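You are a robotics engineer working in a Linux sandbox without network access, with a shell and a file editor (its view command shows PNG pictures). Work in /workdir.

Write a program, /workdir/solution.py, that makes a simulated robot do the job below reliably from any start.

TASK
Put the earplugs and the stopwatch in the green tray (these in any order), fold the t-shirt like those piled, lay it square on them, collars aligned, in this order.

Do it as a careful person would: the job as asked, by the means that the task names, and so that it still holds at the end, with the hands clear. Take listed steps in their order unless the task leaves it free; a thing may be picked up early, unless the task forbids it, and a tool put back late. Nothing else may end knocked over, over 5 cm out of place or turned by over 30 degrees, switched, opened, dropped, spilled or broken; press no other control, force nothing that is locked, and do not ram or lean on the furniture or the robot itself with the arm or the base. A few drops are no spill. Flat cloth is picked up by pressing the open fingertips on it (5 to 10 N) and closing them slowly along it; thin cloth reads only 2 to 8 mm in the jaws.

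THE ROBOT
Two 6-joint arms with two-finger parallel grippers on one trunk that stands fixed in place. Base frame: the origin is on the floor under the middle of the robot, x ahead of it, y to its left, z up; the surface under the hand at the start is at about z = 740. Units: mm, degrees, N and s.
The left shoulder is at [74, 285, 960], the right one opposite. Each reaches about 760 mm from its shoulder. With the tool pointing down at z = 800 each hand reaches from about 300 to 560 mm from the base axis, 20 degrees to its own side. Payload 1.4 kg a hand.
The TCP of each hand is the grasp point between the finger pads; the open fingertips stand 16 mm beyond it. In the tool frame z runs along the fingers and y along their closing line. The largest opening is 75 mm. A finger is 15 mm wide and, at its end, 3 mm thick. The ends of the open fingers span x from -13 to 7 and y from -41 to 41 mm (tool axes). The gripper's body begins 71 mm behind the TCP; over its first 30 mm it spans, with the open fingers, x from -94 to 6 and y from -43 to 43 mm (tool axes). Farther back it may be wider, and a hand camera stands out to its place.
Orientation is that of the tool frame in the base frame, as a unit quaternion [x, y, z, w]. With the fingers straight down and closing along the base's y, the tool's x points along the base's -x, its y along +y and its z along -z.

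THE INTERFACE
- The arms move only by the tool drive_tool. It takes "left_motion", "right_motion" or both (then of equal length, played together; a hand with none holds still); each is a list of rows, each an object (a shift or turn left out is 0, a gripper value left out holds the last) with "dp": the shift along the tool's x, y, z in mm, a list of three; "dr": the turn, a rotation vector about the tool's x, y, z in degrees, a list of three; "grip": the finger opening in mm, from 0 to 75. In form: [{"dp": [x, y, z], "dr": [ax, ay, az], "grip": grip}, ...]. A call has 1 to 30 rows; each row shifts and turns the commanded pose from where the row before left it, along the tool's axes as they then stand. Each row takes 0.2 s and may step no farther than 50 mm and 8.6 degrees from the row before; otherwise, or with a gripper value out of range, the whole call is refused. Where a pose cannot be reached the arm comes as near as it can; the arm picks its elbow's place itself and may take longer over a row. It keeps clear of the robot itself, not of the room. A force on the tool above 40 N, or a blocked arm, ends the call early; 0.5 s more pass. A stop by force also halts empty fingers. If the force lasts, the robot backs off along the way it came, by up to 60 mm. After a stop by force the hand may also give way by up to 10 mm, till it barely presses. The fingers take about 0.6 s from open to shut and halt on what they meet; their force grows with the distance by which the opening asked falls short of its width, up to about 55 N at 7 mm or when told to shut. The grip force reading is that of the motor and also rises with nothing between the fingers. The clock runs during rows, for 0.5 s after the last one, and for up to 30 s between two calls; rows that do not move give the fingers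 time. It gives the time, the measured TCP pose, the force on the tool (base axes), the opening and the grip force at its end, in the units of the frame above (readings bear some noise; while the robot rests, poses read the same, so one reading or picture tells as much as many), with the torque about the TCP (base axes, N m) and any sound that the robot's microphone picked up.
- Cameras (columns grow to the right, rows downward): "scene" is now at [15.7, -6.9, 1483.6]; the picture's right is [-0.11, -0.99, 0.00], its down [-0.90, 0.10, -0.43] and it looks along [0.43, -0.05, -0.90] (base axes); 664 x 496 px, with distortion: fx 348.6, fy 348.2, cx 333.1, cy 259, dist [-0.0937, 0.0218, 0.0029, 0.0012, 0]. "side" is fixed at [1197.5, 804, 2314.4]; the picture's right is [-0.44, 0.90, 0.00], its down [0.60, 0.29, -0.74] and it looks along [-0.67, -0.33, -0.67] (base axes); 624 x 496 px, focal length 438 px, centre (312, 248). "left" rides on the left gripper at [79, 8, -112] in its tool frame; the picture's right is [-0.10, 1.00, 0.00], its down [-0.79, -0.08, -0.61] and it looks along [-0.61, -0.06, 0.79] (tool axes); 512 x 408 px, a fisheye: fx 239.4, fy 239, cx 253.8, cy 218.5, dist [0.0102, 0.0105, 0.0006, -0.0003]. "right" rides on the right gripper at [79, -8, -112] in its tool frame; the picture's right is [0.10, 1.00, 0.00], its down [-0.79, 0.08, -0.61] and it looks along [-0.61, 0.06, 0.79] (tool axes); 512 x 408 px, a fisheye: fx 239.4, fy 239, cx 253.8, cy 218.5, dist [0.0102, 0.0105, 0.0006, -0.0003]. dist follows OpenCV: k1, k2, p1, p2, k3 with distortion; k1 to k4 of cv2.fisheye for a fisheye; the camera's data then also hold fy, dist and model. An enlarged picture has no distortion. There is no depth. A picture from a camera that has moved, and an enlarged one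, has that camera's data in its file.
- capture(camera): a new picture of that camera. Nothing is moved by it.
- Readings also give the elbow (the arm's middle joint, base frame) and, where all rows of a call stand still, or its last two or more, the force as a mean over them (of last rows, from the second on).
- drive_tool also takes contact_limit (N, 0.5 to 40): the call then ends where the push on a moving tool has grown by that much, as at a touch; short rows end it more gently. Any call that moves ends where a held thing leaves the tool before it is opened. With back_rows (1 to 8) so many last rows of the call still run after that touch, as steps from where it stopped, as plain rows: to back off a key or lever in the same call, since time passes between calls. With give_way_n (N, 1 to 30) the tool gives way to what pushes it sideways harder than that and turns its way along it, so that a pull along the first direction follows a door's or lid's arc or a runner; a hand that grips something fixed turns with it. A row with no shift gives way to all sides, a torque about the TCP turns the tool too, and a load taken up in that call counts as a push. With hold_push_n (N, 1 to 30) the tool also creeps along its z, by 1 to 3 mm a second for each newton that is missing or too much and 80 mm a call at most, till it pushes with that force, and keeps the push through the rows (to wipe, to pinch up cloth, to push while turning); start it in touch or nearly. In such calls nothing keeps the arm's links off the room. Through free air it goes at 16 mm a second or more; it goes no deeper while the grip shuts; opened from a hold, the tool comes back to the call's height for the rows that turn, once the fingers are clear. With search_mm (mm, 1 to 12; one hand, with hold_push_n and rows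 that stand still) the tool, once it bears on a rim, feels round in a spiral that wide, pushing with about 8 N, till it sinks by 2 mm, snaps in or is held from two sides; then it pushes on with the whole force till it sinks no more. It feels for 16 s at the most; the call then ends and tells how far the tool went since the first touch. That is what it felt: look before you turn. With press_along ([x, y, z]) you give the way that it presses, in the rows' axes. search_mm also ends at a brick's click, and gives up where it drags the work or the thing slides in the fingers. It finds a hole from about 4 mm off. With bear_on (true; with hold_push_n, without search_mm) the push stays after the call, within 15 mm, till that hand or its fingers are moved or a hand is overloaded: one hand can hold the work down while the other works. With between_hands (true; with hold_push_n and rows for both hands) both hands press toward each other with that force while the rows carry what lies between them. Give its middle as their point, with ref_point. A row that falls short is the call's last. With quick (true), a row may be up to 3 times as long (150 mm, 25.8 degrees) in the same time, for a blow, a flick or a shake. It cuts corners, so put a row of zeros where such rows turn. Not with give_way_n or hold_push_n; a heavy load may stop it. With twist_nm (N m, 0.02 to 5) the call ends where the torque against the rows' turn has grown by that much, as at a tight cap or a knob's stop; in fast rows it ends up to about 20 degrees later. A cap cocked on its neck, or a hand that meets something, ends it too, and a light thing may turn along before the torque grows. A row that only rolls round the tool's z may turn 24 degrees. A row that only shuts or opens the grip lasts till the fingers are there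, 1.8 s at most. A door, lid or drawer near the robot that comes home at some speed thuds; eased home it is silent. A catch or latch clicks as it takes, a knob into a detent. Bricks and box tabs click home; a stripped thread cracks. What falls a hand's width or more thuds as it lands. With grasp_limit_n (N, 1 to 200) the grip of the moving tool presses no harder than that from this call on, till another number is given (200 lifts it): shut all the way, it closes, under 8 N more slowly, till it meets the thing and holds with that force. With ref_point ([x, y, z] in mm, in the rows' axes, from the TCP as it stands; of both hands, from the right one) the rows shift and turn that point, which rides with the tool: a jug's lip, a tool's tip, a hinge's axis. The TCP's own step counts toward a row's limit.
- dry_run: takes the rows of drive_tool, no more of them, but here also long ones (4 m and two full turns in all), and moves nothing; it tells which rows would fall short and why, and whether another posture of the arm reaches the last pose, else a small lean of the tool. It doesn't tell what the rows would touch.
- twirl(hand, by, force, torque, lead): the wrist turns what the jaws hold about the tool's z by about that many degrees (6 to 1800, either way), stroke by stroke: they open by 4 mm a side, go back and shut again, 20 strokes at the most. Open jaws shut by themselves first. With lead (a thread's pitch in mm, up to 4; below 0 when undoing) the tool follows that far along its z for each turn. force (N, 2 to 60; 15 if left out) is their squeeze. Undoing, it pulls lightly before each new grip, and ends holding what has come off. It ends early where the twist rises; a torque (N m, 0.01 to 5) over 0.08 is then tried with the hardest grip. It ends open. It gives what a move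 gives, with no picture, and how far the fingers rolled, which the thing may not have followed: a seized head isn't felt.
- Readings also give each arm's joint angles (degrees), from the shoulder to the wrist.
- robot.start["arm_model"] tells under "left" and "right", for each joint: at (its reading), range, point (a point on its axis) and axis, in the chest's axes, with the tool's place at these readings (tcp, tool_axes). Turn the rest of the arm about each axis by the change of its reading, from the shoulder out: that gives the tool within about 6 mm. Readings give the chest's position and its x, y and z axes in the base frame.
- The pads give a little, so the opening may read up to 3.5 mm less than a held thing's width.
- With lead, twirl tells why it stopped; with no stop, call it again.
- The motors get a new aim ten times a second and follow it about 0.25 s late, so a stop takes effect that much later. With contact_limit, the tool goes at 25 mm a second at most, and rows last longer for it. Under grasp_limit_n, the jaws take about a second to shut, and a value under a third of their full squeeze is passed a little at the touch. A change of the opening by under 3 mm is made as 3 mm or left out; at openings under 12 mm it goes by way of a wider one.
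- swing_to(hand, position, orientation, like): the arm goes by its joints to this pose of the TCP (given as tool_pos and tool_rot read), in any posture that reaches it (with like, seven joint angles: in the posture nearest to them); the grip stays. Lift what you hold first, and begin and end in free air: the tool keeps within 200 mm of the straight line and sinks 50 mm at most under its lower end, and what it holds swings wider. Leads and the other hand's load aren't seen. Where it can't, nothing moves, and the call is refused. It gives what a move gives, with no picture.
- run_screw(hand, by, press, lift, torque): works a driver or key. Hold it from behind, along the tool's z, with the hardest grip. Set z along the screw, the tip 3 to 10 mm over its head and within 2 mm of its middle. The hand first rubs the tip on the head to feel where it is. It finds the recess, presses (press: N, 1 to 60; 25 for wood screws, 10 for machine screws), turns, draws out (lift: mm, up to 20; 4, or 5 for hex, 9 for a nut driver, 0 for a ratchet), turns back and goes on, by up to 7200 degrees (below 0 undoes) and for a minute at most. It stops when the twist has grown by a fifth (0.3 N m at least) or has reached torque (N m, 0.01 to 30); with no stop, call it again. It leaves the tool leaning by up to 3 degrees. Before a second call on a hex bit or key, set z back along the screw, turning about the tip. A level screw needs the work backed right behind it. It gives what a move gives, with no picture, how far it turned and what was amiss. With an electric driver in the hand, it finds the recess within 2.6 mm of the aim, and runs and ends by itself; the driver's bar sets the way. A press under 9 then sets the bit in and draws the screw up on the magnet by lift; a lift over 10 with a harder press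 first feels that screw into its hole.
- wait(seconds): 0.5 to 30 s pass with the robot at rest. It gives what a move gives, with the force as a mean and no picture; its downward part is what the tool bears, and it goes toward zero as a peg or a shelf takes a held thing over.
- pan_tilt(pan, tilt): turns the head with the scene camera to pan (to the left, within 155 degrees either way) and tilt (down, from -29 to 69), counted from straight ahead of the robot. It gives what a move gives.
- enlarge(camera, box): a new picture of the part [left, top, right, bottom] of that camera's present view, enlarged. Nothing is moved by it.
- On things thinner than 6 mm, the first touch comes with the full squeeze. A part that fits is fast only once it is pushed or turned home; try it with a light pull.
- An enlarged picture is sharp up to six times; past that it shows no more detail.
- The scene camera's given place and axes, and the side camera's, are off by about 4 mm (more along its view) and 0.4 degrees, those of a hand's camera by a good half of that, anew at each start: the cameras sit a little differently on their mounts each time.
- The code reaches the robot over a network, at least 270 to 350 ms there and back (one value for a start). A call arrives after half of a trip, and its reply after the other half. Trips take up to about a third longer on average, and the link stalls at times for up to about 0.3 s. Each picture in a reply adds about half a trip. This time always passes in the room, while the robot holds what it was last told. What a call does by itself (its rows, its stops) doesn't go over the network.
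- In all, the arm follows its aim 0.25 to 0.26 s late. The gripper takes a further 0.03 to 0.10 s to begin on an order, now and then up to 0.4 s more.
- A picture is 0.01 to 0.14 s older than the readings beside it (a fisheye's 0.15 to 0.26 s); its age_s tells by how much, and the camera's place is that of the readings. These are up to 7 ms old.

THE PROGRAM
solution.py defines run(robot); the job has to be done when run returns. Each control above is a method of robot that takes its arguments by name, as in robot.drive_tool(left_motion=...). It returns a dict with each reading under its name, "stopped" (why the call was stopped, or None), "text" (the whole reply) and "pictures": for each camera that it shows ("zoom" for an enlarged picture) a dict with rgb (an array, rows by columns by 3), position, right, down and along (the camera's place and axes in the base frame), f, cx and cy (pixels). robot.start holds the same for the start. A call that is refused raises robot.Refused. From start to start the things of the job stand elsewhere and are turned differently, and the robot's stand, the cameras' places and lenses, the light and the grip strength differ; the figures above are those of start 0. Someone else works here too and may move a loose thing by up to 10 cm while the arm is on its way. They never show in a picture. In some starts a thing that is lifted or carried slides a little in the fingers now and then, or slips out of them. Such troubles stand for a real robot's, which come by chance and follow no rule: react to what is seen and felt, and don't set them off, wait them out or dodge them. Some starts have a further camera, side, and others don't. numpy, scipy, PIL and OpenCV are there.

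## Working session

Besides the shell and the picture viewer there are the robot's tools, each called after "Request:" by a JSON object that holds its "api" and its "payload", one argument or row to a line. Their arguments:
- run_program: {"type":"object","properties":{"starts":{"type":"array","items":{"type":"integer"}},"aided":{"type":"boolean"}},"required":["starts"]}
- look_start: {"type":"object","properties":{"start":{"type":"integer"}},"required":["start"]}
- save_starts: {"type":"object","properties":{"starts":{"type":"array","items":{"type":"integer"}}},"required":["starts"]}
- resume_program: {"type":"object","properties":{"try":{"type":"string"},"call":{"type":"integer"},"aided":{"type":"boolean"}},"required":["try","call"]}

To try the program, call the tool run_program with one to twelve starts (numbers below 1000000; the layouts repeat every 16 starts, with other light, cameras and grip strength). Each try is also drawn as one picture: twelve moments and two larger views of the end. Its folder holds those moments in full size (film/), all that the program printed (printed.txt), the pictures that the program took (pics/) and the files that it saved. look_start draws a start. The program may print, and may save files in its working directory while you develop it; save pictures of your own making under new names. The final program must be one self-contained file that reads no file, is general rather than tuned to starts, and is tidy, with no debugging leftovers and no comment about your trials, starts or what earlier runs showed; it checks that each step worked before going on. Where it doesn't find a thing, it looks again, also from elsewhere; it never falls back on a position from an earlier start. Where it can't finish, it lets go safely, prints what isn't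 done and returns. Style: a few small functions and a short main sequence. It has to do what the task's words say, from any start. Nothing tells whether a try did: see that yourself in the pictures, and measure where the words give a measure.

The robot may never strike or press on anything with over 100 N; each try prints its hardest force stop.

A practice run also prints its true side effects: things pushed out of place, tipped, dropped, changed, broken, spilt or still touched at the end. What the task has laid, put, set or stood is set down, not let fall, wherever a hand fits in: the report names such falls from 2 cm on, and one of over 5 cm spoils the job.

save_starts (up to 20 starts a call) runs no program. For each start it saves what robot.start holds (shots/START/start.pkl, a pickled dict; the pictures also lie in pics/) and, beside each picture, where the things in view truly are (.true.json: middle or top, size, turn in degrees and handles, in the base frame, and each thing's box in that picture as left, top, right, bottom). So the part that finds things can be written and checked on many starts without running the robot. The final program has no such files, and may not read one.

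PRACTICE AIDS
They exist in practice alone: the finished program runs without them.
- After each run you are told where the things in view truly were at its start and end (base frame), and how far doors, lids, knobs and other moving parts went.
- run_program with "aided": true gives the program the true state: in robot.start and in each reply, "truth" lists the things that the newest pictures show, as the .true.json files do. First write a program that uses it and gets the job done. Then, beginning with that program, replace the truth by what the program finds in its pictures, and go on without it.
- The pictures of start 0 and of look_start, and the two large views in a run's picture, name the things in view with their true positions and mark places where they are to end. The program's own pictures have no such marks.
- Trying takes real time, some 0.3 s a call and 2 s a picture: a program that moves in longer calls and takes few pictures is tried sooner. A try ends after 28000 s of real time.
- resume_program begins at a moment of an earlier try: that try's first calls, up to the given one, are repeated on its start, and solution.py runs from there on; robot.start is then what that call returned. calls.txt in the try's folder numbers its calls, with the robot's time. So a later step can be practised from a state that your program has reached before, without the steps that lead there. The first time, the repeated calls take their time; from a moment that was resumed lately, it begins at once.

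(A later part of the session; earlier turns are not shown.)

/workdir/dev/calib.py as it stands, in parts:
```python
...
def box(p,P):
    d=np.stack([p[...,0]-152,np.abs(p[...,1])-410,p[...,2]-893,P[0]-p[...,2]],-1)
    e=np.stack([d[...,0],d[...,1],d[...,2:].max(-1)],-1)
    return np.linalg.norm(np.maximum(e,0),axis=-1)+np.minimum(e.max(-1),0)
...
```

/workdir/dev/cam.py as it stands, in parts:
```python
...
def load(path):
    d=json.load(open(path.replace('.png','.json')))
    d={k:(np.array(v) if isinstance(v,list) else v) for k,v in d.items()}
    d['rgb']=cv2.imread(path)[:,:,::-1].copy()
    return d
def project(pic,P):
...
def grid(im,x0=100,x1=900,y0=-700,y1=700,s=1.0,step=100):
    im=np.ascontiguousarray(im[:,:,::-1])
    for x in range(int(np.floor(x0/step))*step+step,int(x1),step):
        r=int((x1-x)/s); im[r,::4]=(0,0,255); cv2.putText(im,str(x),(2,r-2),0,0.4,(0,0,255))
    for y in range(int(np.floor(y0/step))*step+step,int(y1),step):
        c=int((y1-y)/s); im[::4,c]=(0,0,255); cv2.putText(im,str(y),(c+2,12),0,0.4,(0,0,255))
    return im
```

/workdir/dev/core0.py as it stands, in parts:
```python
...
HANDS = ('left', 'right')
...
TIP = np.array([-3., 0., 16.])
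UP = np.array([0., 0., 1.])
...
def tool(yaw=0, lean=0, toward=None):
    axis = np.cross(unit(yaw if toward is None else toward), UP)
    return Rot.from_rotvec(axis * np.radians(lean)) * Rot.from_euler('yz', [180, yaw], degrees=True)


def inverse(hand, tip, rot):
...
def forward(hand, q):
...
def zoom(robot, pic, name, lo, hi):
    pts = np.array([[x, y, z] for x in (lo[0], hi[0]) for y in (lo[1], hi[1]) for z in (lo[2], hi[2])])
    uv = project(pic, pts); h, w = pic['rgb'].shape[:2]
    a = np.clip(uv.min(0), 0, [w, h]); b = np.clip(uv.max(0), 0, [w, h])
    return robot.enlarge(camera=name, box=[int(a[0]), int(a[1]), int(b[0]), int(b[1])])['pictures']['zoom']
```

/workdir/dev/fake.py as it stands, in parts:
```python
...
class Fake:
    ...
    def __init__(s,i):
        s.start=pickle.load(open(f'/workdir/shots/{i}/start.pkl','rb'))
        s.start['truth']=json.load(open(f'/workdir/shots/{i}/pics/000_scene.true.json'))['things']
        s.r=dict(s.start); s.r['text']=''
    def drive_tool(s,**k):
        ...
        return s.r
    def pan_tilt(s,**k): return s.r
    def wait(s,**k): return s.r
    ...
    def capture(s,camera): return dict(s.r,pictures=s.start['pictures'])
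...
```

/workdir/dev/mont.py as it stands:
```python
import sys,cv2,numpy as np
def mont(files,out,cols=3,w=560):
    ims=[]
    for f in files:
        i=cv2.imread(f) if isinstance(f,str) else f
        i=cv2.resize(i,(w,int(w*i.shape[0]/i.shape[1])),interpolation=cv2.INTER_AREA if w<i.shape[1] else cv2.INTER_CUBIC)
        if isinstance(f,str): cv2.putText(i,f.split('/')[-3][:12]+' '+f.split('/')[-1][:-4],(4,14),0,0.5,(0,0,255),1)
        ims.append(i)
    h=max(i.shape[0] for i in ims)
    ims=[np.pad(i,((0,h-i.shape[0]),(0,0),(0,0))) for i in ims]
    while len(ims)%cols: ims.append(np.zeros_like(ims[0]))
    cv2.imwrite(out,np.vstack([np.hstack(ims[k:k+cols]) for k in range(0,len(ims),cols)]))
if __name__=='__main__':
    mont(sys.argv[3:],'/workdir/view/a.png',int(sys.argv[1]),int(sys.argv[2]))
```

```bash
cd /workdir/dev; cat > calib2.py <<'E'
from calib import *
import itertools
U=np.array([p for p in itertools.product(np.linspace(0,1,5),repeat=3) if sum(c in (0,1) for c in p)>=2])
def pts(b): # x0,x1,y,z0,z1
    return np.array([b[0],-b[2],b[3]])+U*[b[1]-b[0],2*b[2],b[4]-b[3]]
def dist(P,D,each=False):
    t,m,links,g,s=D
    out=[]
    for b in P[4:].reshape(-1,5):
        out.append(box(t[:,None]+np.einsum('nij,kj->nki',m,pts(b)-TIP),P).min(1)-P[3])
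    d=np.c_[np.array(out).T,box(links[:,2],P)-P[1],box(links[:,3],P)-P[2]]
    return d if each else d.min(1)
best=None
for P0 in (np.r_[833,45,45,10,[-13,7,41,-20,16],[-60,6,45,-70,-30],[-94,6,43,-105,-71],[60,98,25,-130,-95],[-80,-10,35,-190,-105]],
           np.r_[833,45,45,10,[-30,7,45,-70,10],[-94,6,53,-105,-65],[60,98,25,-130,-95],[0,80,10,-130,-105],[-80,-10,35,-190,-105]]):
    res=lambda P:np.r_[dist(P,B),np.minimum(dist(P,F),0),(P-P0)*.1]
    r=least_squares(res,P0,loss='soft_l1',f_scale=2,max_nfev=40,diff_step=None,x_scale=5)
    P=r.x; print(r.cost,P[:4].round(),P[4:].reshape(-1,5).round())
    d=dist(P,B); print(np.percentile(d,[1,5,25,50,75,95,99,100]).round(1),np.percentile(dist(P,F),[0,1,5]).round(1))
    print(np.bincount(dist(P,B,True).argmin(1)))
E
time python3 calib2.py
```

```text
1357 415
2670.1072401025126 [862.  35.   7. -13.] [[ -46.   94.  102.  -47.   26.]
 [ -87.   32.  127. -104.  -40.]
 [-148.   46.  155. -137.  -70.]
 [  26.  161.   70. -189. -107.]
 [ -83.   24.   94. -241. -142.]]
[-1.8 -1.7 -1.1 -0.1  1.4  5.4 11.6 33.2] [-1.9 -1.8 -1.7]
[213 271 391 349 129   3   1]
11663.217549361269 [779.  50.  28. -16.] [[ -39.   31.   62.  -35.   10.]
 [-108.   18.   86.  -77.  -51.]
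 [  65.  126.   15. -136. -127.]
 [ -20.   57.   25. -140. -118.]
 [ -90.   40.   34. -158. -159.]]
[-17.4  -9.   -2.5   0.3   3.6  13.5  39.6  86.8] [-36.9 -26.8 -12.8]
[361 648 222  47  33  18  28]
real	7m1.339s
user	6m5.563s
sys	0m59.099s
```

```bash
cd /workdir/dev; cat > calib3.py <<'E'
from calib import *
import sys
def keep(D):
    t,m,l,g,s=D
    w=l[:,3]; ok=(np.abs(t[:,1])<330)&(np.linalg.norm(w[:,:2]-np.c_[60+0*s,300*s],axis=1)>170)&(np.linalg.norm(t[:,:2]-np.c_[60+0*s,300*s],axis=1)>170)
    return [a[ok] for a in D]
B=keep(B);F=keep(F); print(len(B[0]),len(F[0]))
def d2(x,z,P):
    a=x-152; b=np.maximum(z-893,P[0]-z)
    return np.hypot(np.maximum(a,0),np.maximum(b,0))+np.minimum(np.maximum(a,b),0)
def dist(P,D,each=False):
    t,m,links,g,s=D
    S=P[1:].reshape(-1,4); o=[]
    for sg in (1,-1):
        c=S[:,:3]*[1,sg,1]-TIP
        o.append(d2(t[:,:1]+m[:,0]@c.T,t[:,2:]+m[:,2]@c.T,P)-S[:,3])
    d=np.minimum(*o)
    return d if each else d.min(1)
S0=np.array([[-3,30,5,20],[-20,30,-35,25],[-75,28,-85,30],[-12,28,-85,30],[-44,0,-130,45],[79,0,-112,30],[25,0,-115,20],[-44,0,-166,45],[-50,28,-55,25],[-10,30,-15,20],[52,0,-112,20],[-44,20,-85,30]],float)
rng=np.random.default_rng(1);best=None
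lo=np.r_[790,np.tile([-130,-1,-260,8],len(S0))];hi=np.r_[850,np.tile([130,90,30,70],len(S0))]
P=np.r_[833,S0.ravel()]
t0=time.time()
while time.time()-t0<70:
    P1=(P if best is None else best.x+rng.normal(0,14,P.size)*(rng.random(P.size)<.3)).clip(lo+.1,hi-.1)
    r=least_squares(lambda X:np.r_[dist(X,B),np.minimum(dist(X,F),0),(X-P)*.05],P1,loss='soft_l1',f_scale=2,max_nfev=25,bounds=(lo,hi))
    if best is None or r.cost<best.cost: best=r
P=best.x; print(best.cost,P[0]); n=np.bincount(dist(P,B,True).argmin(1),minlength=len(S0)); print(np.c_[P[1:].reshape(-1,4),n].round().astype(int))
d=dist(P,B); print(np.percentile(d,[1,5,25,50,75,95,99,100]).round(1),np.percentile(dist(P,F),[0,1,5]).round(1))
E
time python3 calib3.py
```

```text
1357 415
913 260
6313.399788279347 790.1918294394623
[[   9   48  -15    8  137]
 [ -24   38  -65   25    2]
 [ -94   65  -65    8  245]
 [   7   65  -63    8  201]
 [ -28   20  -73   23    0]
 [ 102    0 -140    8  221]
 [  12    6 -102    8    3]
 [ -44    1 -212   22   35]
 [ -42   61  -61   13   37]
 [ -11   17  -39   15    1]
 [ -92   29  -89   11   30]
 [ -28   14  -51   22    1]]
[-19.6 -10.1  -2.8  -0.1   2.3   9.   15.3  72.6] [-33.  -24.8 -10.5]
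real	1m14.933s
user	2m18.526s
sys	0m0.355s
```

```bash
cd /workdir/dev; cat > calib4.py <<'E'
from calib import *
import itertools
def keep(D):
    t,m,l,g,s=D
    w=l[:,3]; ok=(np.abs(t[:,1])<330)&(np.linalg.norm(w[:,:2]-np.c_[60+0*s,300*s],axis=1)>170)&(np.linalg.norm(t[:,:2]-np.c_[60+0*s,300*s],axis=1)>170)
    return [a[ok] for a in D]
B=keep(B);F=keep(F)
C=np.array(list(itertools.product((0,1),repeat=3)),float)
E=np.array([(i,j) for i in range(8) for j in range(i) if np.abs(C[i]-C[j]).sum()==1])
def dist(P,D,each=False):
    t,m,links,g,s=D; zb,zt=P[:2]; o=[]
    for b in P[2:].reshape(-1,5):
        c=np.array([b[0],-b[2],b[3]])+C*[b[1]-b[0],2*b[2],b[4]-b[3]]-TIP
        x=t[:,:1]+m[:,0]@c.T; z=t[:,2:]+m[:,2]@c.T
        x0,x1,z0,z1=x[:,E[:,0]],x[:,E[:,1]],z[:,E[:,0]],z[:,E[:,1]]
        v=[x+3*np.maximum(np.maximum(z-zt,zb-z),0)]
        for lev in (zb,zt):
            f=(lev-z0)/(z1-z0+1e-9); v.append(np.where((f>0)&(f<1),x0+f*(x1-x0),1e3))
        o.append(np.concatenate(v,1).min(1)-152)
    d=np.array(o).T
    return d if each else d.min(1)
P=np.r_[825,900,[-30,15,50,-60,15],[-102,15,70,-105,-60],[60,108,20,-145,-95],[-85,-5,40,-230,-105]].astype(float)
rng=np.random.default_rng(1);best=None;t0=time.time()
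while time.time()-t0<60:
    P1=(P if best is None else best.x+rng.normal(0,14,P.size)*(rng.random(P.size)<.3))
    r=least_squares(lambda X:np.r_[dist(X,B),np.minimum(dist(X,F),0),(X-P)*.05],P1,loss='soft_l1',f_scale=2,max_nfev=20)
    if best is None or r.cost<best.cost: best=r
P=best.x; print(best.cost,P[:2]); n=np.bincount(dist(P,B,True).argmin(1),minlength=4); print(np.c_[P[2:].reshape(-1,5),n].round().astype(int))
d=dist(P,B); print(np.percentile(d,[1,5,25,50,75,95,99,100]).round(1),np.percentile(dist(P,F),[0,1,5]).round(1))
k=dist(P,B,True).argmin(1)
for i in range(4):
  print(i,[np.percentile(d[(B[3]==g)&(k==i)],[10,50,90]).round() for g in (0,40,75)])
E
OMP_NUM_THREADS=1 python3 calib4.py
```

```text
1357 415
8161.910039570323 [796.23970437 851.17484799]
[[  15  -22   53  -70   15  163]
 [ -98   11   70  -44  -74  471]
 [  32  105  -11 -137 -108  220]
 [ -68  -34  -37 -185  -13   59]]
[-26.9  -6.7  -2.    0.4   3.   11.3  31.4 165.3] [-81.1 -47.  -20. ]
0 [array([-4.,  1.,  5.]), array([-5., -1.,  7.]), array([-4.,  0.,  6.])]
1 [array([-3.,  0.,  4.]), array([-3.,  0.,  4.]), array([-3.,  0.,  4.])]
2 [array([-10.,   1.,  13.]), array([-8.,  1., 11.]), array([-10.,   1.,  11.])]
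3 [array([-8., -1.,  7.]), array([-2.,  1.,  4.]), array([-7.,  1.,  7.])]
```

```bash
cd /workdir/dev; python3 - <<'E'
import sys; sys.path.insert(0,'.')
from cam import *
import glob
# plate's top front edge from two cameras
for s in (0,2,15):
    pic=load(f'/workdir/shots/{s}/pics/000_side.png')
    im=cv2.resize(pic['rgb'][:,:,::-1],None,fx=4,fy=4,interpolation=cv2.INTER_CUBIC)
    im=np.clip(im.astype(float)**.6*11,0,255).astype(np.uint8)
    for (x,z,c) in ((152,893,(0,0,255)),(152,833,(0,255,255)),(152,851,(0,255,0)),(152,796,(255,0,0))):
        uv=project(pic,[[x,y,z] for y in np.linspace(-410,410,30)])*4+1.5
        for p in uv: cv2.circle(im,tuple(p.astype(int)),2,c,-1)
    c=(project(pic,[100,100,850])*4).astype(int)
    cv2.imwrite(f'/workdir/view/p{s}.png',im[max(c[1]-300,0):c[1]+300,max(c[0]-450,0):c[0]+450])
print(load('/workdir/runs/005_start0/pics/003_scene.png')['position'] if glob.glob('/workdir/runs/005_start0/pics/003_scene.png') else glob.glob('/workdir/runs/005_start0/pics/*png'))
E
python3 mont.py 2 800 /workdir/view/p2.png /workdir/view/p15.png
```

```text
['/workdir/runs/005_start0/pics/000_scene.png', '/workdir/runs/005_start0/pics/000_left.png', '/workdir/runs/005_start0/pics/007_zoom.png', '/workdir/runs/005_start0/pics/005_scene.png', '/workdir/runs/005_start0/pics/000_right.png', '/workdir/runs/005_start0/pics/006_zoom.png', '/workdir/runs/005_start0/pics/000_side.png']
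```

View /workdir/view/a.png

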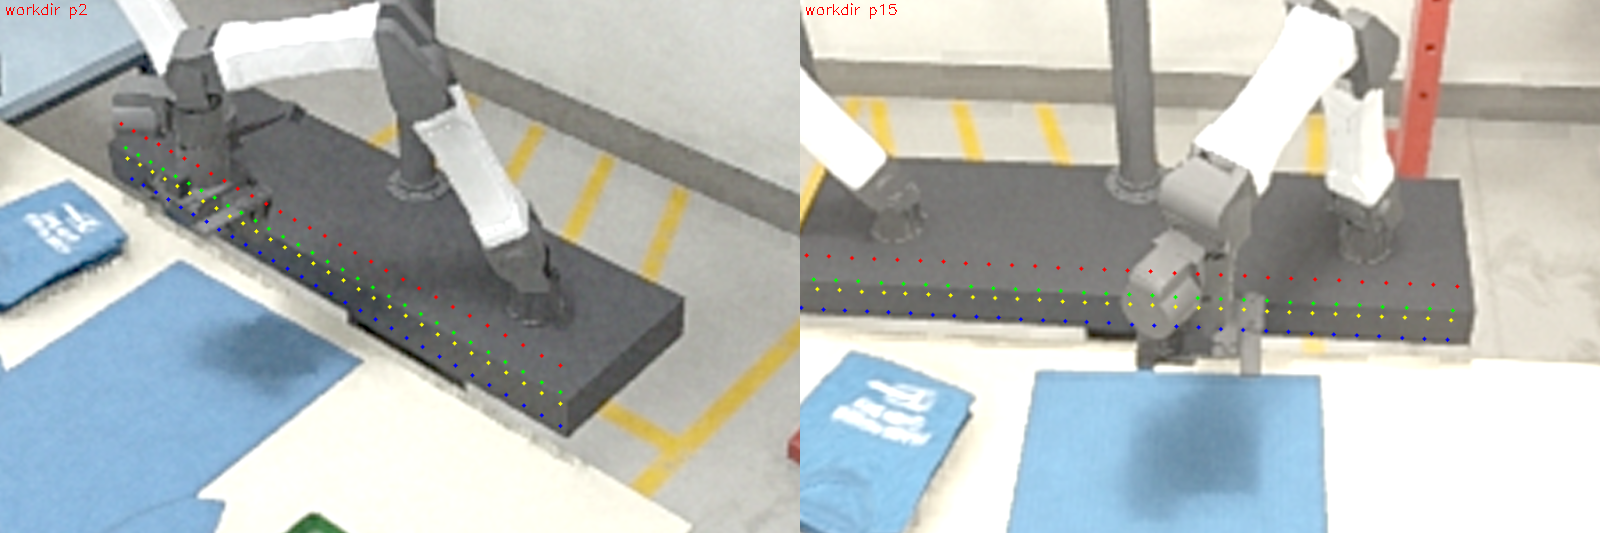

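```bash
cd /workdir/dev; cat > calib5.py <<'E'
from calib import *
def keep(D):
    t,m,l,g,s=D
    w=l[:,3]; ok=(np.abs(t[:,1])<330)&(np.linalg.norm(w[:,:2]-np.c_[60+0*s,300*s],axis=1)>150)&(np.linalg.norm(t[:,:2]-np.c_[60+0*s,300*s],axis=1)>150)
    return [a[ok] for a in D]
B=keep(B);F=keep(F)
def hull(P):
    # rings: z, x0, x1, y ; camera x, y, z0, z1
    R=P[:20].reshape(-1,4); f=np.linspace(0,1,3)[:,None]
    R=np.concatenate([a+(b-a)*f[:-1] for a,b in zip(R[:-1],R[1:])]+[R[-1:]])
    pts=[(x,y,z) for z,x0,x1,w in R for x in (x0,(x0+x1)/2,x1) for y in (-w,0,w) if y or x!=(x0+x1)/2]
    cx,cy,z0,z1=P[20:24]
    pts+=[(x,y,z) for x in (cx-30,cx) for y in (-cy,cy) for z in (z0,z1)]+[(30,0,-112)]
    return np.array(pts)-TIP
def dist(P,D):
    t,m,links,g,s=D; c=hull(P); xf,zb,zt=P[24:27]
    a=t[:,:1]+m[:,0]@c.T-xf; z=t[:,2:]+m[:,2]@c.T; b=np.maximum(z-zt,zb-z)
    return (np.hypot(np.maximum(a,0),np.maximum(b,0))+np.minimum(np.maximum(a,b),0)).min(1)-P[27]
P=np.r_[16,-13,7,41, -45,-50,7,60, -71,-94,6,60, -101,-80,0,43, -200,-75,-15,32, 96,15,-130,-95, 155,790,850,8].astype(float)
rng=np.random.default_rng(1);best=None;t0=time.time()
W=np.full(P.size,.1); W[[0,1,2]]=1; W[24:27]=.5
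while time.time()-t0<50:
    P1=(P if best is None else best.x+rng.normal(0,10,P.size)*(rng.random(P.size)<.3))
    r=least_squares(lambda X:np.r_[dist(X,B),np.minimum(dist(X,F),0),(X-P)*W],P1,loss='soft_l1',f_scale=2,max_nfev=20)
    if best is None or r.cost<best.cost: best=r
P=best.x; print(best.cost,P[:20].reshape(-1,4).round(),P[20:].round())
d=dist(P,B); print(np.percentile(d,[1,5,25,50,75,95,99,100]).round(1),np.percentile(dist(P,F),[0,1,5]).round(1))
for g in (0,40,75): print(np.percentile(d[B[3]==g],[5,50,95]).round(1))
E
OMP_NUM_THREADS=1 python3 calib5.py
```

```text
1357 415
4374.5232186623325 [[   6.  -12.    7.   40.]
 [ -37.  -55.    2.   49.]
 [ -59.  -91.    5.   61.]
 [-109.  -90.   18.    8.]
 [-174.  -35.  -54.  -28.]] [  98.    0. -116. -129.  208.  739.  911.  -44.]
[-6.2 -4.1 -1.8 -0.   1.8  6.9 39.  68.3] [-6.1 -4.7 -0.2]
[-4.3 -0.3  6.1]
[-4.1  0.2  7.6]
[-4.   0.   7.3]
```

```bash
cd /workdir/dev; cat > calib6.py <<'E'
import json,glob,re
from core0 import *
from scipy.optimize import least_squares
L=[]
for f in glob.glob('../runs/005_*/calib.json'): L+=json.load(open(f))
B=[];F=[]
for x in L:
    if x['kind']!='arms': continue
    m=re.findall(r'\(row (\d+): ([^;]*);',x['text']); r,why=min((int(a),b) for a,b in m) if m else (None,None)
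    Q=np.array([x['Q'][h] for h in HANDS])
    if r is None: F+=[Q[:,k] for k in range(0,23,3)]
    elif r>=8 and 'other' in why: B.append((Q[:,r-7]+Q[:,r-8])/2)
B=np.array(B);F=np.array(F)[::3];print(len(B),len(F))
HAND=np.array([(-44,0,-130),(-44,0,-90),(-70,35,-65),(-70,-35,-65),(-15,35,-65),(-15,-35,-65),(-15,32,-25),(-15,-32,-25),(-3,32,5),(-3,-32,5),(82,0,-115),(40,0,-113)])-TIP
G=np.array([0]*5+[1]+[2]*4+[3,4,5,5,6,6,6,6,7,7,8,8,9,10])
def balls(h,q):
    t,r,p=forward(h,q); f=np.linspace(0,1,6)[:-1,None]
    return np.concatenate([p[:,:1]+(p[:,1:2]-p[:,:1])*f,p[:,1:2]+(p[:,2:3]-p[:,1:2])*f,p[:,2:],t[:,None]+np.einsum('nij,kj->nki',r.as_matrix(),HAND)],1)
def D(Q): return np.linalg.norm(balls('left',Q[:,0])[:,:,None]-balls('right',Q[:,1])[:,None],axis=-1)
DB,DF=D(B),D(F)
d=lambda P,X:(X-P[G][:,None]-P[G]).min((1,2))
P=np.array([40,45,40,40,40,40,30,22,15,25,15.])
r=least_squares(lambda X:np.r_[d(X,DB),np.minimum(d(X,DF),0),(X-P)*.2],P,loss='soft_l1',f_scale=8)
print(r.x.round(),np.percentile(d(r.x,DB),[1,5,25,50,75,95,99]).round(),np.percentile(d(r.x,DF),[0,1,5]).round())
E
OMP_NUM_THREADS=1 python3 calib6.py
```

```text
772 1160
[ 52.  96.  -8.  49.  59.  -3.  14.  -5.  14.  19. -10.] [-36. -23.  -7.   5.  22.  41.  54.] [-126.  -73.  -43.]
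```

```bash
cd /workdir; python3 dev/mont.py 4 420 $(for s in 0 1 2 3 5 7 8 10 11 12 13 15; do echo /workdir/runs/005_start$s/pics/005_scene.png; done)
```

```text
[ WARN:0@0.036] global loadsave.cpp:275 findDecoder imread_('/workdir/runs/005_start1/pics/005_scene.png'): can't open/read file: check file path/integrity
Traceback (most recent call last):
  File "/workdir/dev/mont.py", line 14, in <module>
    mont(sys.argv[3:],'/workdir/view/a.png',int(sys.argv[1]),int(sys.argv[2]))
    ~~~~^^^^^^^^^^^^^^^^^^^^^^^^^^^^^^^^^^^^^^^^^^^^^^^^^^^^^^^^^^^^^^^^^^^^^^
  File "/workdir/dev/mont.py", line 6, in mont
    i=cv2.resize(i,(w,int(w*i.shape[0]/i.shape[1])),interpolation=cv2.INTER_AREA if w<i.shape[1] else cv2.INTER_CUBIC)
                            ^^^^^^^
AttributeError: 'NoneType' object has no attribute 'shape'
```

View /workdir/view/a.png

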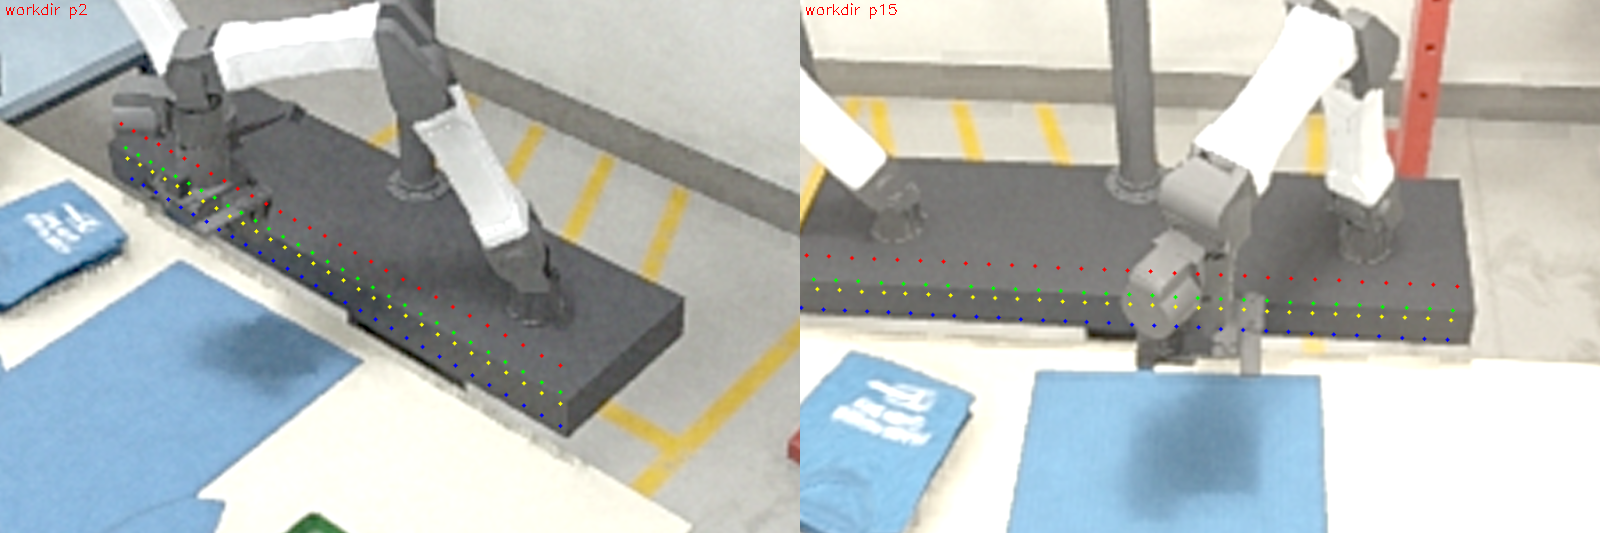

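```bash
cd /workdir/dev; cat >> calib6.py <<'E'
P=np.array([40,45,40,40,40,40,30,24,15,25,10.])
print(np.percentile(d(P,DB),[1,5,25,50,75,95,99]).round(),np.percentile(d(P,DF),[0,1,5,25]).round())
X=DB-P[G][:,None]-P[G]; k=X.reshape(len(X),-1).argmin(1); a,b=G[k//len(G)],G[k%len(G)]
for g in range(11):
    s=(a==g)|(b==g)
    if s.any(): print(g,s.sum(),np.percentile(d(P,DB)[s],[10,50,90]).round())
E
OMP_NUM_THREADS=1 python3 calib6.py; cd ..; python3 dev/mont.py 4 420 $(for s in 0 1 2 3 5 7 8 10 11 12 13 15; do ls /workdir/runs/005_start$s/pics/*_scene.png | tail -1; done)
```

```text
772 1160
[ 52.  96.  -8.  49.  59.  -3.  14.  -5.  14.  19. -10.] [-36. -23.  -7.   5.  22.  41.  54.] [-126.  -73.  -43.]
[-50. -42. -11.   7.  28.  53.  61.] [-74. -61. -44.  23.]
0 35 [-0. 21. 55.]
1 15 [15. 42. 57.]
2 158 [-7. 16. 53.]
3 148 [-1. 14. 48.]
4 130 [-7. 18. 53.]
5 117 [-46. -22.  27.]
6 398 [-36.   8.  41.]
7 77 [-38. -13.  25.]
8 192 [-16.   6.  40.]
9 174 [-36.   3.  49.]
10 5 [-21. -16.   6.]
```

View /workdir/view/a.png

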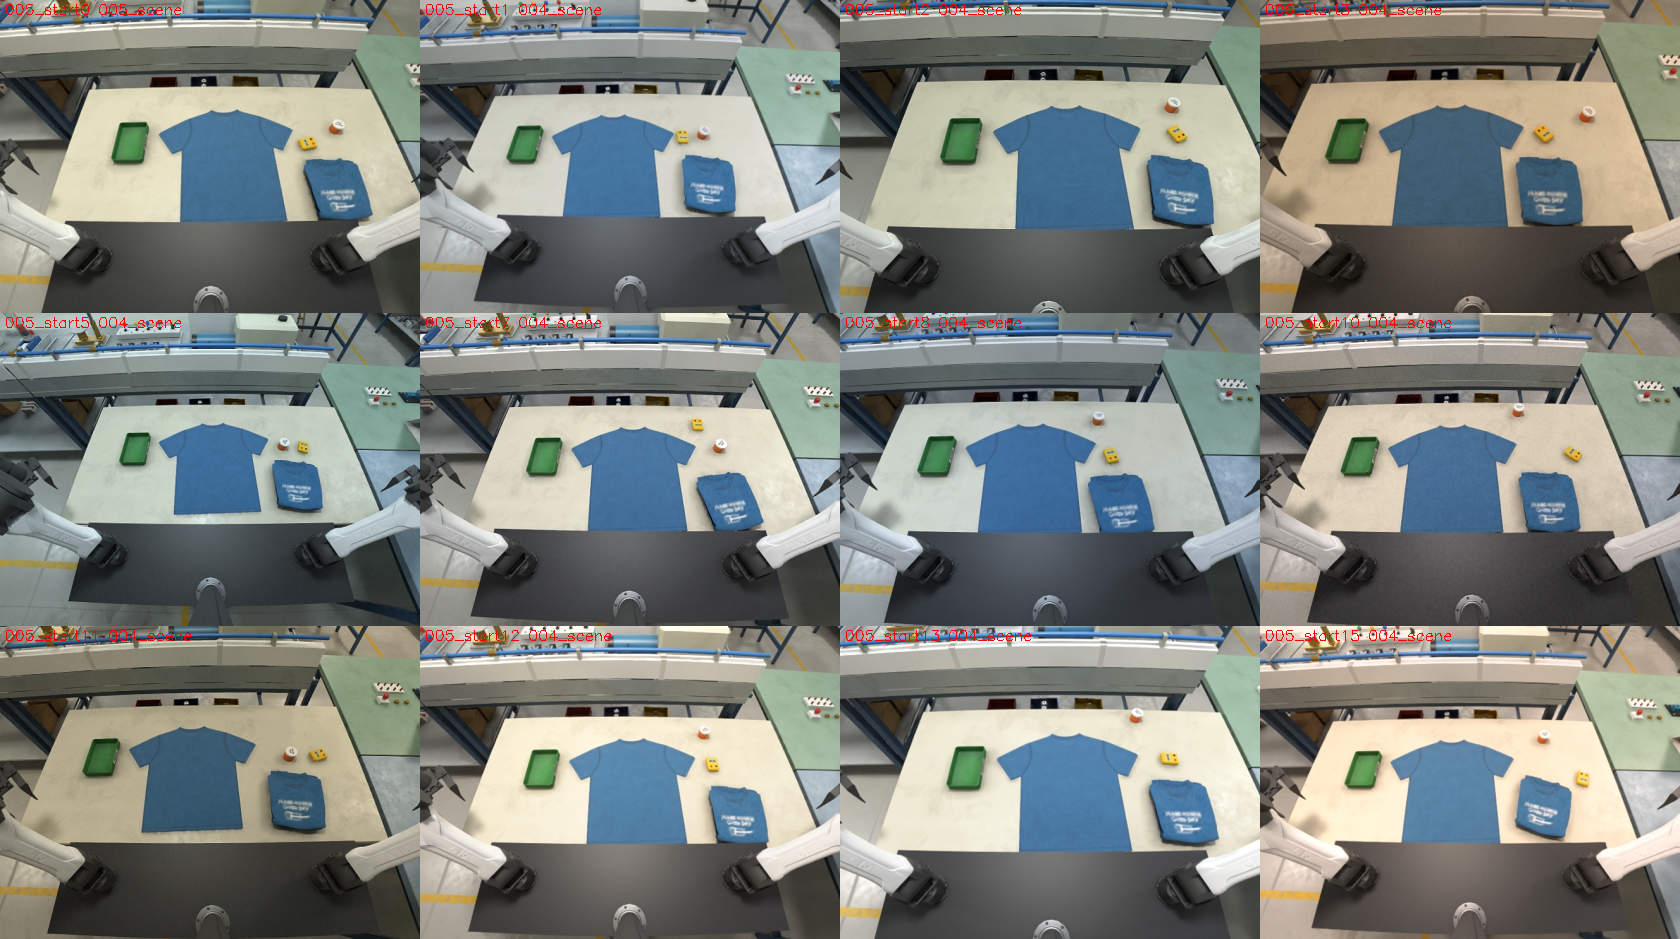

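```bash
cd /workdir; cat > dev/core1.py <<'E'


def _hull():
    rings = [(16, -13, 7, 41), (-10, -34, 7, 46), (-37, -55, 7, 50), (-59, -94, 7, 62), (-85, -94, 7, 43), (-109, -90, 15, 32), (-140, -80, -8, 32), (-174, -76, -12, 32)]
    body = [(x, y, z) for z, near, far, half in rings for x in (near, far) for y in (-half, half)]
    camera = [(x, y, z) for x in (66, 98) for y in (-16, 16) for z in (-130, -98)]
    return np.array(body + camera + [(35, 0, -112)]) - TIP


HULL = _hull()
TABLE = 740.
CLOTH = 742.
STIFF = np.array([80., 80., 80., 25., 10., 10.])
OBSTACLES = []


def clearance(tip, rot):
    """Least distance (mm) of the hand from the robot's plate, the table and known things."""
    p = np.reshape(tip, (-1, 1, 3)) + np.einsum('nij,kj->nki', rot.as_matrix().reshape(-1, 3, 3), HULL)
    room = np.max([p[..., 0] - 164, np.abs(p[..., 1]) - 440, p[..., 2] - 867], axis=0)
    low = p[:, 4:]
    room = np.minimum(room.min(1), low[..., 2].min(1) - TABLE + 3)
    for centre, half, top in OBSTACLES:
        room = np.minimum(room, np.maximum((np.abs(low[..., :2] - centre) - half).max(2), low[..., 2] - top).min(1))
    return room


def shortfall(hand, tip, rot, margin=6):
    return np.maximum(margin - inverse(hand, tip, rot)[1], 0) + np.maximum(6 - clearance(tip, rot), 0)


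def pick(hand, tip, rots, cost, **kw):
    short = shortfall(hand, tip, rots, **kw)
    i = int(np.argmin(20 * short + cost))
    if short[i] > 2:
        print('SHORT', hand, np.round(tip), round(short[i], 1))
    return rots[i]


def level(hand, tip, closing, twist=2., prefer=None, **kw):
    """Posture with both fingertips equally high that closes as nearly as can be along the heading closing."""
    turn, lean = (g.ravel() for g in np.meshgrid(np.arange(-180, 180, 4.), np.arange(-60, 61, 2.)))
    rots = Rot.from_euler('yz', np.c_[180 - lean, closing - 90 + turn], degrees=True)
    cost = np.hypot(twist * np.abs((turn + 90) % 180 - 90), lean) + .05 * np.abs(inverse(hand, tip, rots)[0][:, 5])
    if prefer is not None:
        cost += .3 * np.degrees((rots * prefer.inv()).magnitude())
    return pick(hand, tip, rots, cost, **kw)


_rng = np.random.default_rng(0)
_g = _rng.normal(size=(6000, 3))
_g *= (120 * np.linspace(0, 1, 6000) ** .8 / np.linalg.norm(_g, axis=1))[:, None]
NEAR, NEAR_COST = Rot.from_rotvec(_g, degrees=True), np.linalg.norm(_g, axis=1)


def near(hand, tip, like, **kw):
    """Posture that reaches tip and is least turned from like."""
    best = like
    for spread in (1, .2):
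        rots = Rot.from_rotvec(_g[::1 if spread == 1 else 4] * spread, degrees=True) * best
        short = shortfall(hand, tip, rots, **kw)
        i = int(np.argmin(20 * short + np.degrees((rots * like.inv()).magnitude())))
        best = rots[i]
        if i == 0 and spread == 1:
            break
    if short[i] > 2:
        print('SHORT', hand, np.round(tip), round(short[i], 1))
    return best


def between(a, b, share):
    return a * Rot.from_rotvec((a.inv() * b).as_rotvec() * share)


def tell(rot):
    m = rot.as_matrix(); z = m[:, 2]
    return 'y%.0f l%.0f t%.0f' % (np.degrees(np.arctan2(-m[0, 1], m[1, 1])), np.degrees(np.arccos(-z[2].clip(-1, 1))), np.degrees(np.arctan2(z[1], z[0])))


def solve(hand, tip, rot):
    return inverse(hand, np.asarray(tip, float), rot)[0][0]


def jacobian(hand, q):
    tips = forward(hand, q + np.r_[np.zeros((1, 6)), np.eye(6) * .01])[0]
    return (tips[1:] - tips[0]).T / np.radians(.01) / 1000


def pressing(hand, q, force):
    """Joint aim with which the soft arm presses down at q with this force."""
    return q + np.degrees(-force * jacobian(hand, q)[2] / STIFF)


PARK = {'left': (np.array([250., 550, 930]), tool(50)), 'right': (np.array([220., -620, 930]), tool(-60))}
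LOG = []


class Arms:
    def __init__(self, robot):
        self.robot, self.last = robot, robot.start
        self.aim = {h: solve(h, *self.pose(h)) for h in HANDS}

    def pose(self, h):
        rot = Rot.from_quat(self.last[h + '_tool_rot'])
        return np.array(self.last[h + '_tool_pos']) + rot.apply(TIP), rot

    def goal(self, h):
        tip, rot, _ = forward(h, self.aim[h])
        return tip[0], rot[0]

    def gap(self, h):
        return self.last[h + '_finger_gap']

    def swing(self, h, tip, rot):
        self.last = self.robot.swing_to(hand=h, position=(tip - rot.apply(TIP)).tolist(), orientation=rot.as_quat().tolist())
        self.aim[h] = solve(h, tip, rot)

    def go(self, *stations, tag='', **options):
        """Each station maps hands to joint aims; it may also hold 'grip', 'step' (mm a row) and 'rows'."""
        hands = [h for h in HANDS if any(h in s for s in stations)]
        rows = {h: [] for h in hands}
        before = dict(self.aim)
        for s in stations:
            n = s.get('rows', 1)
            for h in hands:
                tips, rots, _ = forward(h, np.linspace(self.aim[h], s.get(h, self.aim[h]), 9))
                shift = np.linalg.norm(np.diff(tips, axis=0), axis=1).max() / s.get('step', 44)
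                n = max(n, int(np.ceil(8 * max(shift, np.degrees((rots[:-1].inv() * rots[1:]).magnitude()).max() / 8.2))))
            for h in hands:
                tips, rots, _ = forward(h, np.linspace(self.aim[h], s.get(h, self.aim[h]), n + 1))
                shifts = rots[:-1].inv().apply(np.diff(tips - rots.apply(TIP), axis=0))
                turns = (rots[:-1].inv() * rots[1:]).as_rotvec(degrees=True)
                new = [{'dp': dp, 'dr': dr} for dp, dr in zip(shifts.tolist(), turns.tolist())]
                if 'grip' in s and h in s:
                    new[0]['grip'] = float(s['grip'])
                rows[h] += new
                before[h], self.aim[h] = self.aim[h], s.get(h, self.aim[h])
        ok = True
        for k in range(0, len(rows[hands[0]]), 30):
            self.last = self.robot.drive_tool(**{h + '_motion': rows[h][k:k + 30] for h in hands}, **options)
            if self.last['stopped'] or 'out of reach' in self.last['text']:
                print('STOP', tag, self.last['stopped'], [l[-150:] for l in self.last['text'].split('\n') if 'out of reach' in l])
                self.aim.update({h: solve(h, *self.pose(h)) for h in hands})
                ok = False
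                break
        for h in hands:
            LOG.append(dict(tag=tag, h=h, t=self.last['time_s'], wall=time.time(), aim=self.aim[h].tolist(), before=before[h].tolist(), q=solve(h, *self.pose(h)).tolist(), F=self.last[h + '_force'], T=self.last[h + '_torque'], gap=self.gap(h), ok=ok))
        json.dump(LOG, open('log.json', 'w'))
        return ok


def plan_view(pic, z, centre, half, res=1.):
    """The picture laid on the level z: colours and base-frame xy of a square grid."""
    g = np.arange(-half, half, res)
    xy = np.stack(np.meshgrid(centre[0] - g, centre[1] - g, indexing='ij'), -1)
    uv = project(pic, np.dstack([xy, np.full(xy.shape[:2], z)])).astype(np.float32)
    return cv2.remap(cv2.GaussianBlur(pic['rgb'], (0, 0), .7), uv[..., 0], uv[..., 1], cv2.INTER_LINEAR).astype(np.float32), xy


def blue(rgb):
    r, g, b = np.moveaxis(rgb, -1, 0)
    return cv2.morphologyEx((((b - r) / (b + r + 12) > .2) & (b > g)).astype(np.uint8), cv2.MORPH_OPEN, np.ones((3, 3))) > 0


def extreme(points, direction, depth=2.5):
    d = points @ direction[:2]
    return points[d > d.max() - depth].mean(0)


def heading(d):
    return np.degrees(np.arctan2(d[1], d[0]))


def truth_of(r, name):
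    things = r['truth']['things'] if isinstance(r['truth'], dict) else r['truth']
    return sorted([t for t in things if t['name'] == name], key=lambda t: -t['centre'][2])[0]


def shirt_frame(r):
    c = np.array(truth_of(r, 'blue t-shirt')['own_corners'])
    o = (c[0] + c[1]) / 2
    v = (c[1] - c[0]) * [1, 1, 0]; v /= np.linalg.norm(v)
    u = np.cross(v, UP)
    return lambda a, b, z=0: o + u * a + v * b + UP * z


PANS = [-6.4, 8.4, -4.6, 3.4, -3.8, -7.3, 1.7, 8.2, 16.3, 11.7, 4.4, 1.9, -2.1, -4.3, -9.1, -2.3]
E
cat > dev/e4.py <<'E'


def pinch(robot, a, h, spot, out, opening, force, mark=None, mark_dir=None):
    rot = level(h, spot, heading(out))
    above = spot + UP * 110
    a.go({h: solve(h, above, near(h, above, rot)), 'grip': 60}, {h: solve(h, spot + UP * 22, rot), 'step': 30}, tag='hover')
    if mark is not None:
        rgb, xy = plan_view(robot.capture(camera=h)['pictures'][h], CLOTH, mark, 60)
        m = blue(rgb)
        off = (np.r_[extreme(xy[m], mark_dir), CLOTH] - mark).clip(-25, 25) if m.any() else 0 * UP
        spot = spot + off
        print(h[0], tell(rot), 'off', off[:2].round(), end=' ')
    q = solve(h, spot, rot)
    fix = (a.aim[h] - solve(h, *a.pose(h))) * [.7, 0, 0, 0, .7, .7]
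    a.go({h: solve(h, spot + UP * 10, rot) + fix, 'grip': opening, 'rows': 2}, {h: pressing(h, q, force) + fix, 'step': 14}, tag='press')
    print('at', (a.pose(h)[0] - spot).round(), 'F', round(a.last[h + '_force'][2]), end=' ')
    robot.capture(camera=h)
    a.go(*[{h: pressing(h, solve(h, spot - out * (opening - g) / 2, rot), force) + fix, 'grip': g} for g in np.linspace(opening, 0, 5)[1:]], tag='close')
    print('to', (a.pose(h)[0] - spot).round(), end=' ')
    return spot - out * opening / 2, rot


def flap(robot, a, h, S, s, where, opening, du, elev, high):
    D = lambda u, v: (S(u, v) - S(0, 0)) / np.hypot(u, v)
    tipU, tipL = S(386, s * 275), S(297, s * 228)
    spot, out = {'U': (S(382, s * (275 - 8 - opening / 2)), D(0.1, s)),
                 'M': (S(341.5, s * 251.5) - D(-.47, .88 * s) * (opening / 2), D(-.47, .88 * s)),
                 'N': (S(362, s * 262) - D(-.3, .95 * s) * (2 + opening / 2), D(-.3, .95 * s)),
                 'L': (S(318, s * (232 - opening / 2)), D(-.3, s))}[where]
    held, rot = pinch(robot, a, h, spot, out, opening, 10, tipU, D(.26, .96 * s))
    across = D(0, s)
    d = (held - S(0, s * 105)) @ across
    foot = held - across * d
    at = lambda ang: foot + d * (across * np.cos(np.radians(ang)) + UP * np.sin(np.radians(ang)) * high) + D(1, 0) * du * ang / (180 - elev)
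    end = near(h, at(180 - elev), rot)
    path = []
    for ang in np.linspace(0, 180 - elev, 8)[1:]:
        path.append({h: solve(h, at(ang), near(h, at(ang), between(rot, end, ang / (180 - elev)))), 'step': 35})
    a.go(*path, tag='fold')
    print('gap', a.gap(h), 'end', tell(end), (a.pose(h)[0] - at(180 - elev)).round())
    robot.capture(camera=h)
    p = at(180 - elev)
    a.go({h: solve(h, p + UP, end), 'grip': 45, 'rows': 3}, {h: solve(h, p + UP * 90, near(h, p + UP * 90, end))}, {h: solve(h, *PARK[h])}, tag='away')


def run(robot):
    a = Arms(robot)
    S = shirt_frame(robot.start)
    k = PANS.index(robot.start['head pan, tilt'][0])
    pile = truth_of(robot.start, 'folded blue t-shirt')
    OBSTACLES.append((np.array(pile['centre'][:2]), np.array([130, 120]), 785))
    V = {0: [('U', 40, 0, 22, 1), ('U', 40, 20, 22, 1)],
         2: [('U', 40, 40, 22, 1), ('U', 40, 20, 10, 1)],
         13: [('U', 40, 20, 22, .7), ('N', 40, 0, 22, 1)],
         14: [('N', 40, 20, 22, 1), ('N', 40, 20, 10, .7)],
         4: [('M', 40, 0, 22, 1), ('M', 40, 20, 22, 1)],
         7: [('M', 50, 20, 12, 1), ('M', 50, 0, 30, 1)],
         12: [('L', 40, 0, 25, 1), ('L', 40, 20, 25, 1)],
         6: [('U', 30, 0, 30, 1), ('U', 50, 20, 15, 1)],
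         9: [('U', 40, 0, 10, 1), ('U', 40, 40, 10, .7)],
         10: [('N', 50, 40, 22, 1), ('N', 30, 10, 15, 1)]}[k]
    for h in HANDS:
        a.swing(h, *PARK[h])
    robot.pan_tilt(pan=0, tilt=62)
    pic = robot.capture(camera='scene')['pictures']['scene']
    order = (('left', 1), ('right', -1)) if S(0, 0)[1] > 0 else (('right', -1), ('left', 1))
    for (h, s), v in zip(order, V):
        flap(robot, a, h, S, s, *v)
        zoom(robot, pic, 'scene', S(-10, -290, 0), S(520, 290, 10))
E
cat dev/core0.py dev/core1.py dev/e4.py > solution.py
python3 - <<'E'
import re
s=open('/workdir/dev/fake.py').read()
s=s.replace("    def pan_tilt(","    def swing_to(s,hand,position,orientation,like=None):\n        s.r=dict(s.r); s.r[hand+'_tool_pos']=position; s.r[hand+'_tool_rot']=orientation; return s.r\n    def pan_tilt(")
s=s.replace("s.start['truth']=json.load(open(f'/workdir/shots/{i}/pics/000_scene.true.json'))['things']","s.start['truth']=sum([json.load(open(f'/workdir/shots/{i}/pics/000_{c}.true.json'))['things'] for c in s.start['pictures']],[])")
open('/workdir/dev/fake.py','w').write(s)
E
cd /tmp; time python3 /workdir/dev/fake.py 0 2 13 14 4 7 12 6 9 10
```

```text
== 0
r y8 l8 t8 off [0. 7.] at [-24.   1. -37.] F -1 to [-26.  19. -37.] gap 4 end y8 l17 t21 [ 0. -0.  0.]
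l y-4 l6 t-4 off [0. 0.] at [-21.   6. -36.] F 0 to [-22. -14. -37.] gap 4 end y-7 l36 t-26 [ 0. -0.  0.]
T 36.300000000000004
== 2
r y8 l8 t8 off [-25.  25.] at [-23.  -0. -33.] F 0 to [-26.  18. -33.] gap 4 end y8 l19 t10 [-0. -0.  0.]
l y-4 l6 t-4 off [-25.  -1.] at [-21.   6. -33.] F -1 to [-22. -13. -33.] gap 4 end y-4 l31 t-26 [ 0.  0. -0.]
T 36.300000000000004
== 13
r y8 l8 t8 off [0. 0.] at [-24.   1. -37.] F -1 to [-26.  20. -37.] gap 4 end y9 l21 t23 [ 0. -0.  0.]
l y20 l4 t20 off [0. 0.] at [-20.   7. -35.] F 0 to [-13. -11. -36.] gap 4 end y20 l27 t-27 [0. 0. 0.]
T 36.300000000000004
== 14
r y-15 l4 t-15 off [-25.  25.] at [-20.  -2. -31.] F 0 to [-15.  16. -32.] gap 4 end y-16 l12 t5 [ 0. -0.  0.]
l y20 l4 t20 off [0. 0.] at [-20.   7. -35.] F 0 to [-13. -11. -36.] gap 4 end y19 l32 t-25 [ 0. -0.  0.]
T 35.9
== 4
r y-26 l0 t-26 off [0. 0.] at [-18.  -5. -33.] F 0 to [ -9.  12. -35.] gap 4 end y-26 l14 t29 [-0. -0. -0.]
l y30 l0 t30 off [-25. -20.] at [-17.   8. -29.] F 0 to [ -7.  -9. -31.] gap 4 end y33 l13 t-36 [ 0. -0.  0.]
T 35.5
== 7
r y-26 l0 t-26 off [-25.  20.] at [-18.  -6. -30.] F 0 to [ -7.  15. -32.] gap 4 end y-28 l11 t16 [ 0. -0.  0.]
l y30 l0 t30 off [-25.  -3.] at [-17.   7. -29.] F 0 to [ -5. -13. -31.] gap 4 end y31 l11 t-29 [ 0. -0.  0.]
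T 34.1
== 12
r y-15 l0 t-15 off [-25.  11.] at [-16.  -5. -26.] F 0 to [-11.  13. -27.] gap 4 end y-15 l0 t-15 [-0. -0.  0.]
l y19 l0 t19 off [0. 0.] at [-17.   7. -28.] F 0 to [-10. -11. -29.] gap 4 end y21 l12 t-30 [ 0.  0. -0.]
T 31.699999999999996
== 6
l y-4 l4 t-4 off [-25.   3.] at [-20.  -2. -31.] F 0 to [-21. -16. -31.] gap 4 end y-3 l12 t-16 [ 0. -0.  0.]
r y8 l12 t8 off [-25.  25.] at [-25.  -9. -38.] F 0 to [-28.  15. -39.] gap 4 end y9 l30 t22 [ 0. -0. -0.]
T 36.949999999999996
== 9
l y-4 l4 t-4 off [-25.   9.] at [-20.  -2. -31.] F 0 to [-21. -21. -31.] gap 4 end y-3 l12 t-20 [ 0. -0.  0.]
r y8 l12 t8 off [ 22. -24.] at [-26.  -6. -42.] F -1 to [-30.  13. -43.] gap 4 end y13 l52 t30 [-0.  0.  0.]
T 37.95
== 10
l y20 l0 t20 off [-22. -14.] at [-18.   2. -30.] F -1 to [ -9. -21. -31.] gap 4 end y18 l14 t-15 [ 0. -0. -0.]
r y-15 l8 t-15 off [-17.  25.] at [-22.  -9. -36.] F 0 to [-18.   5. -38.] gap 4 end y-15 l27 t23 [ 0. -0. -0.]
T 36.949999999999996
real	1m17.241s
user	1m11.122s
sys	0m2.822s
```

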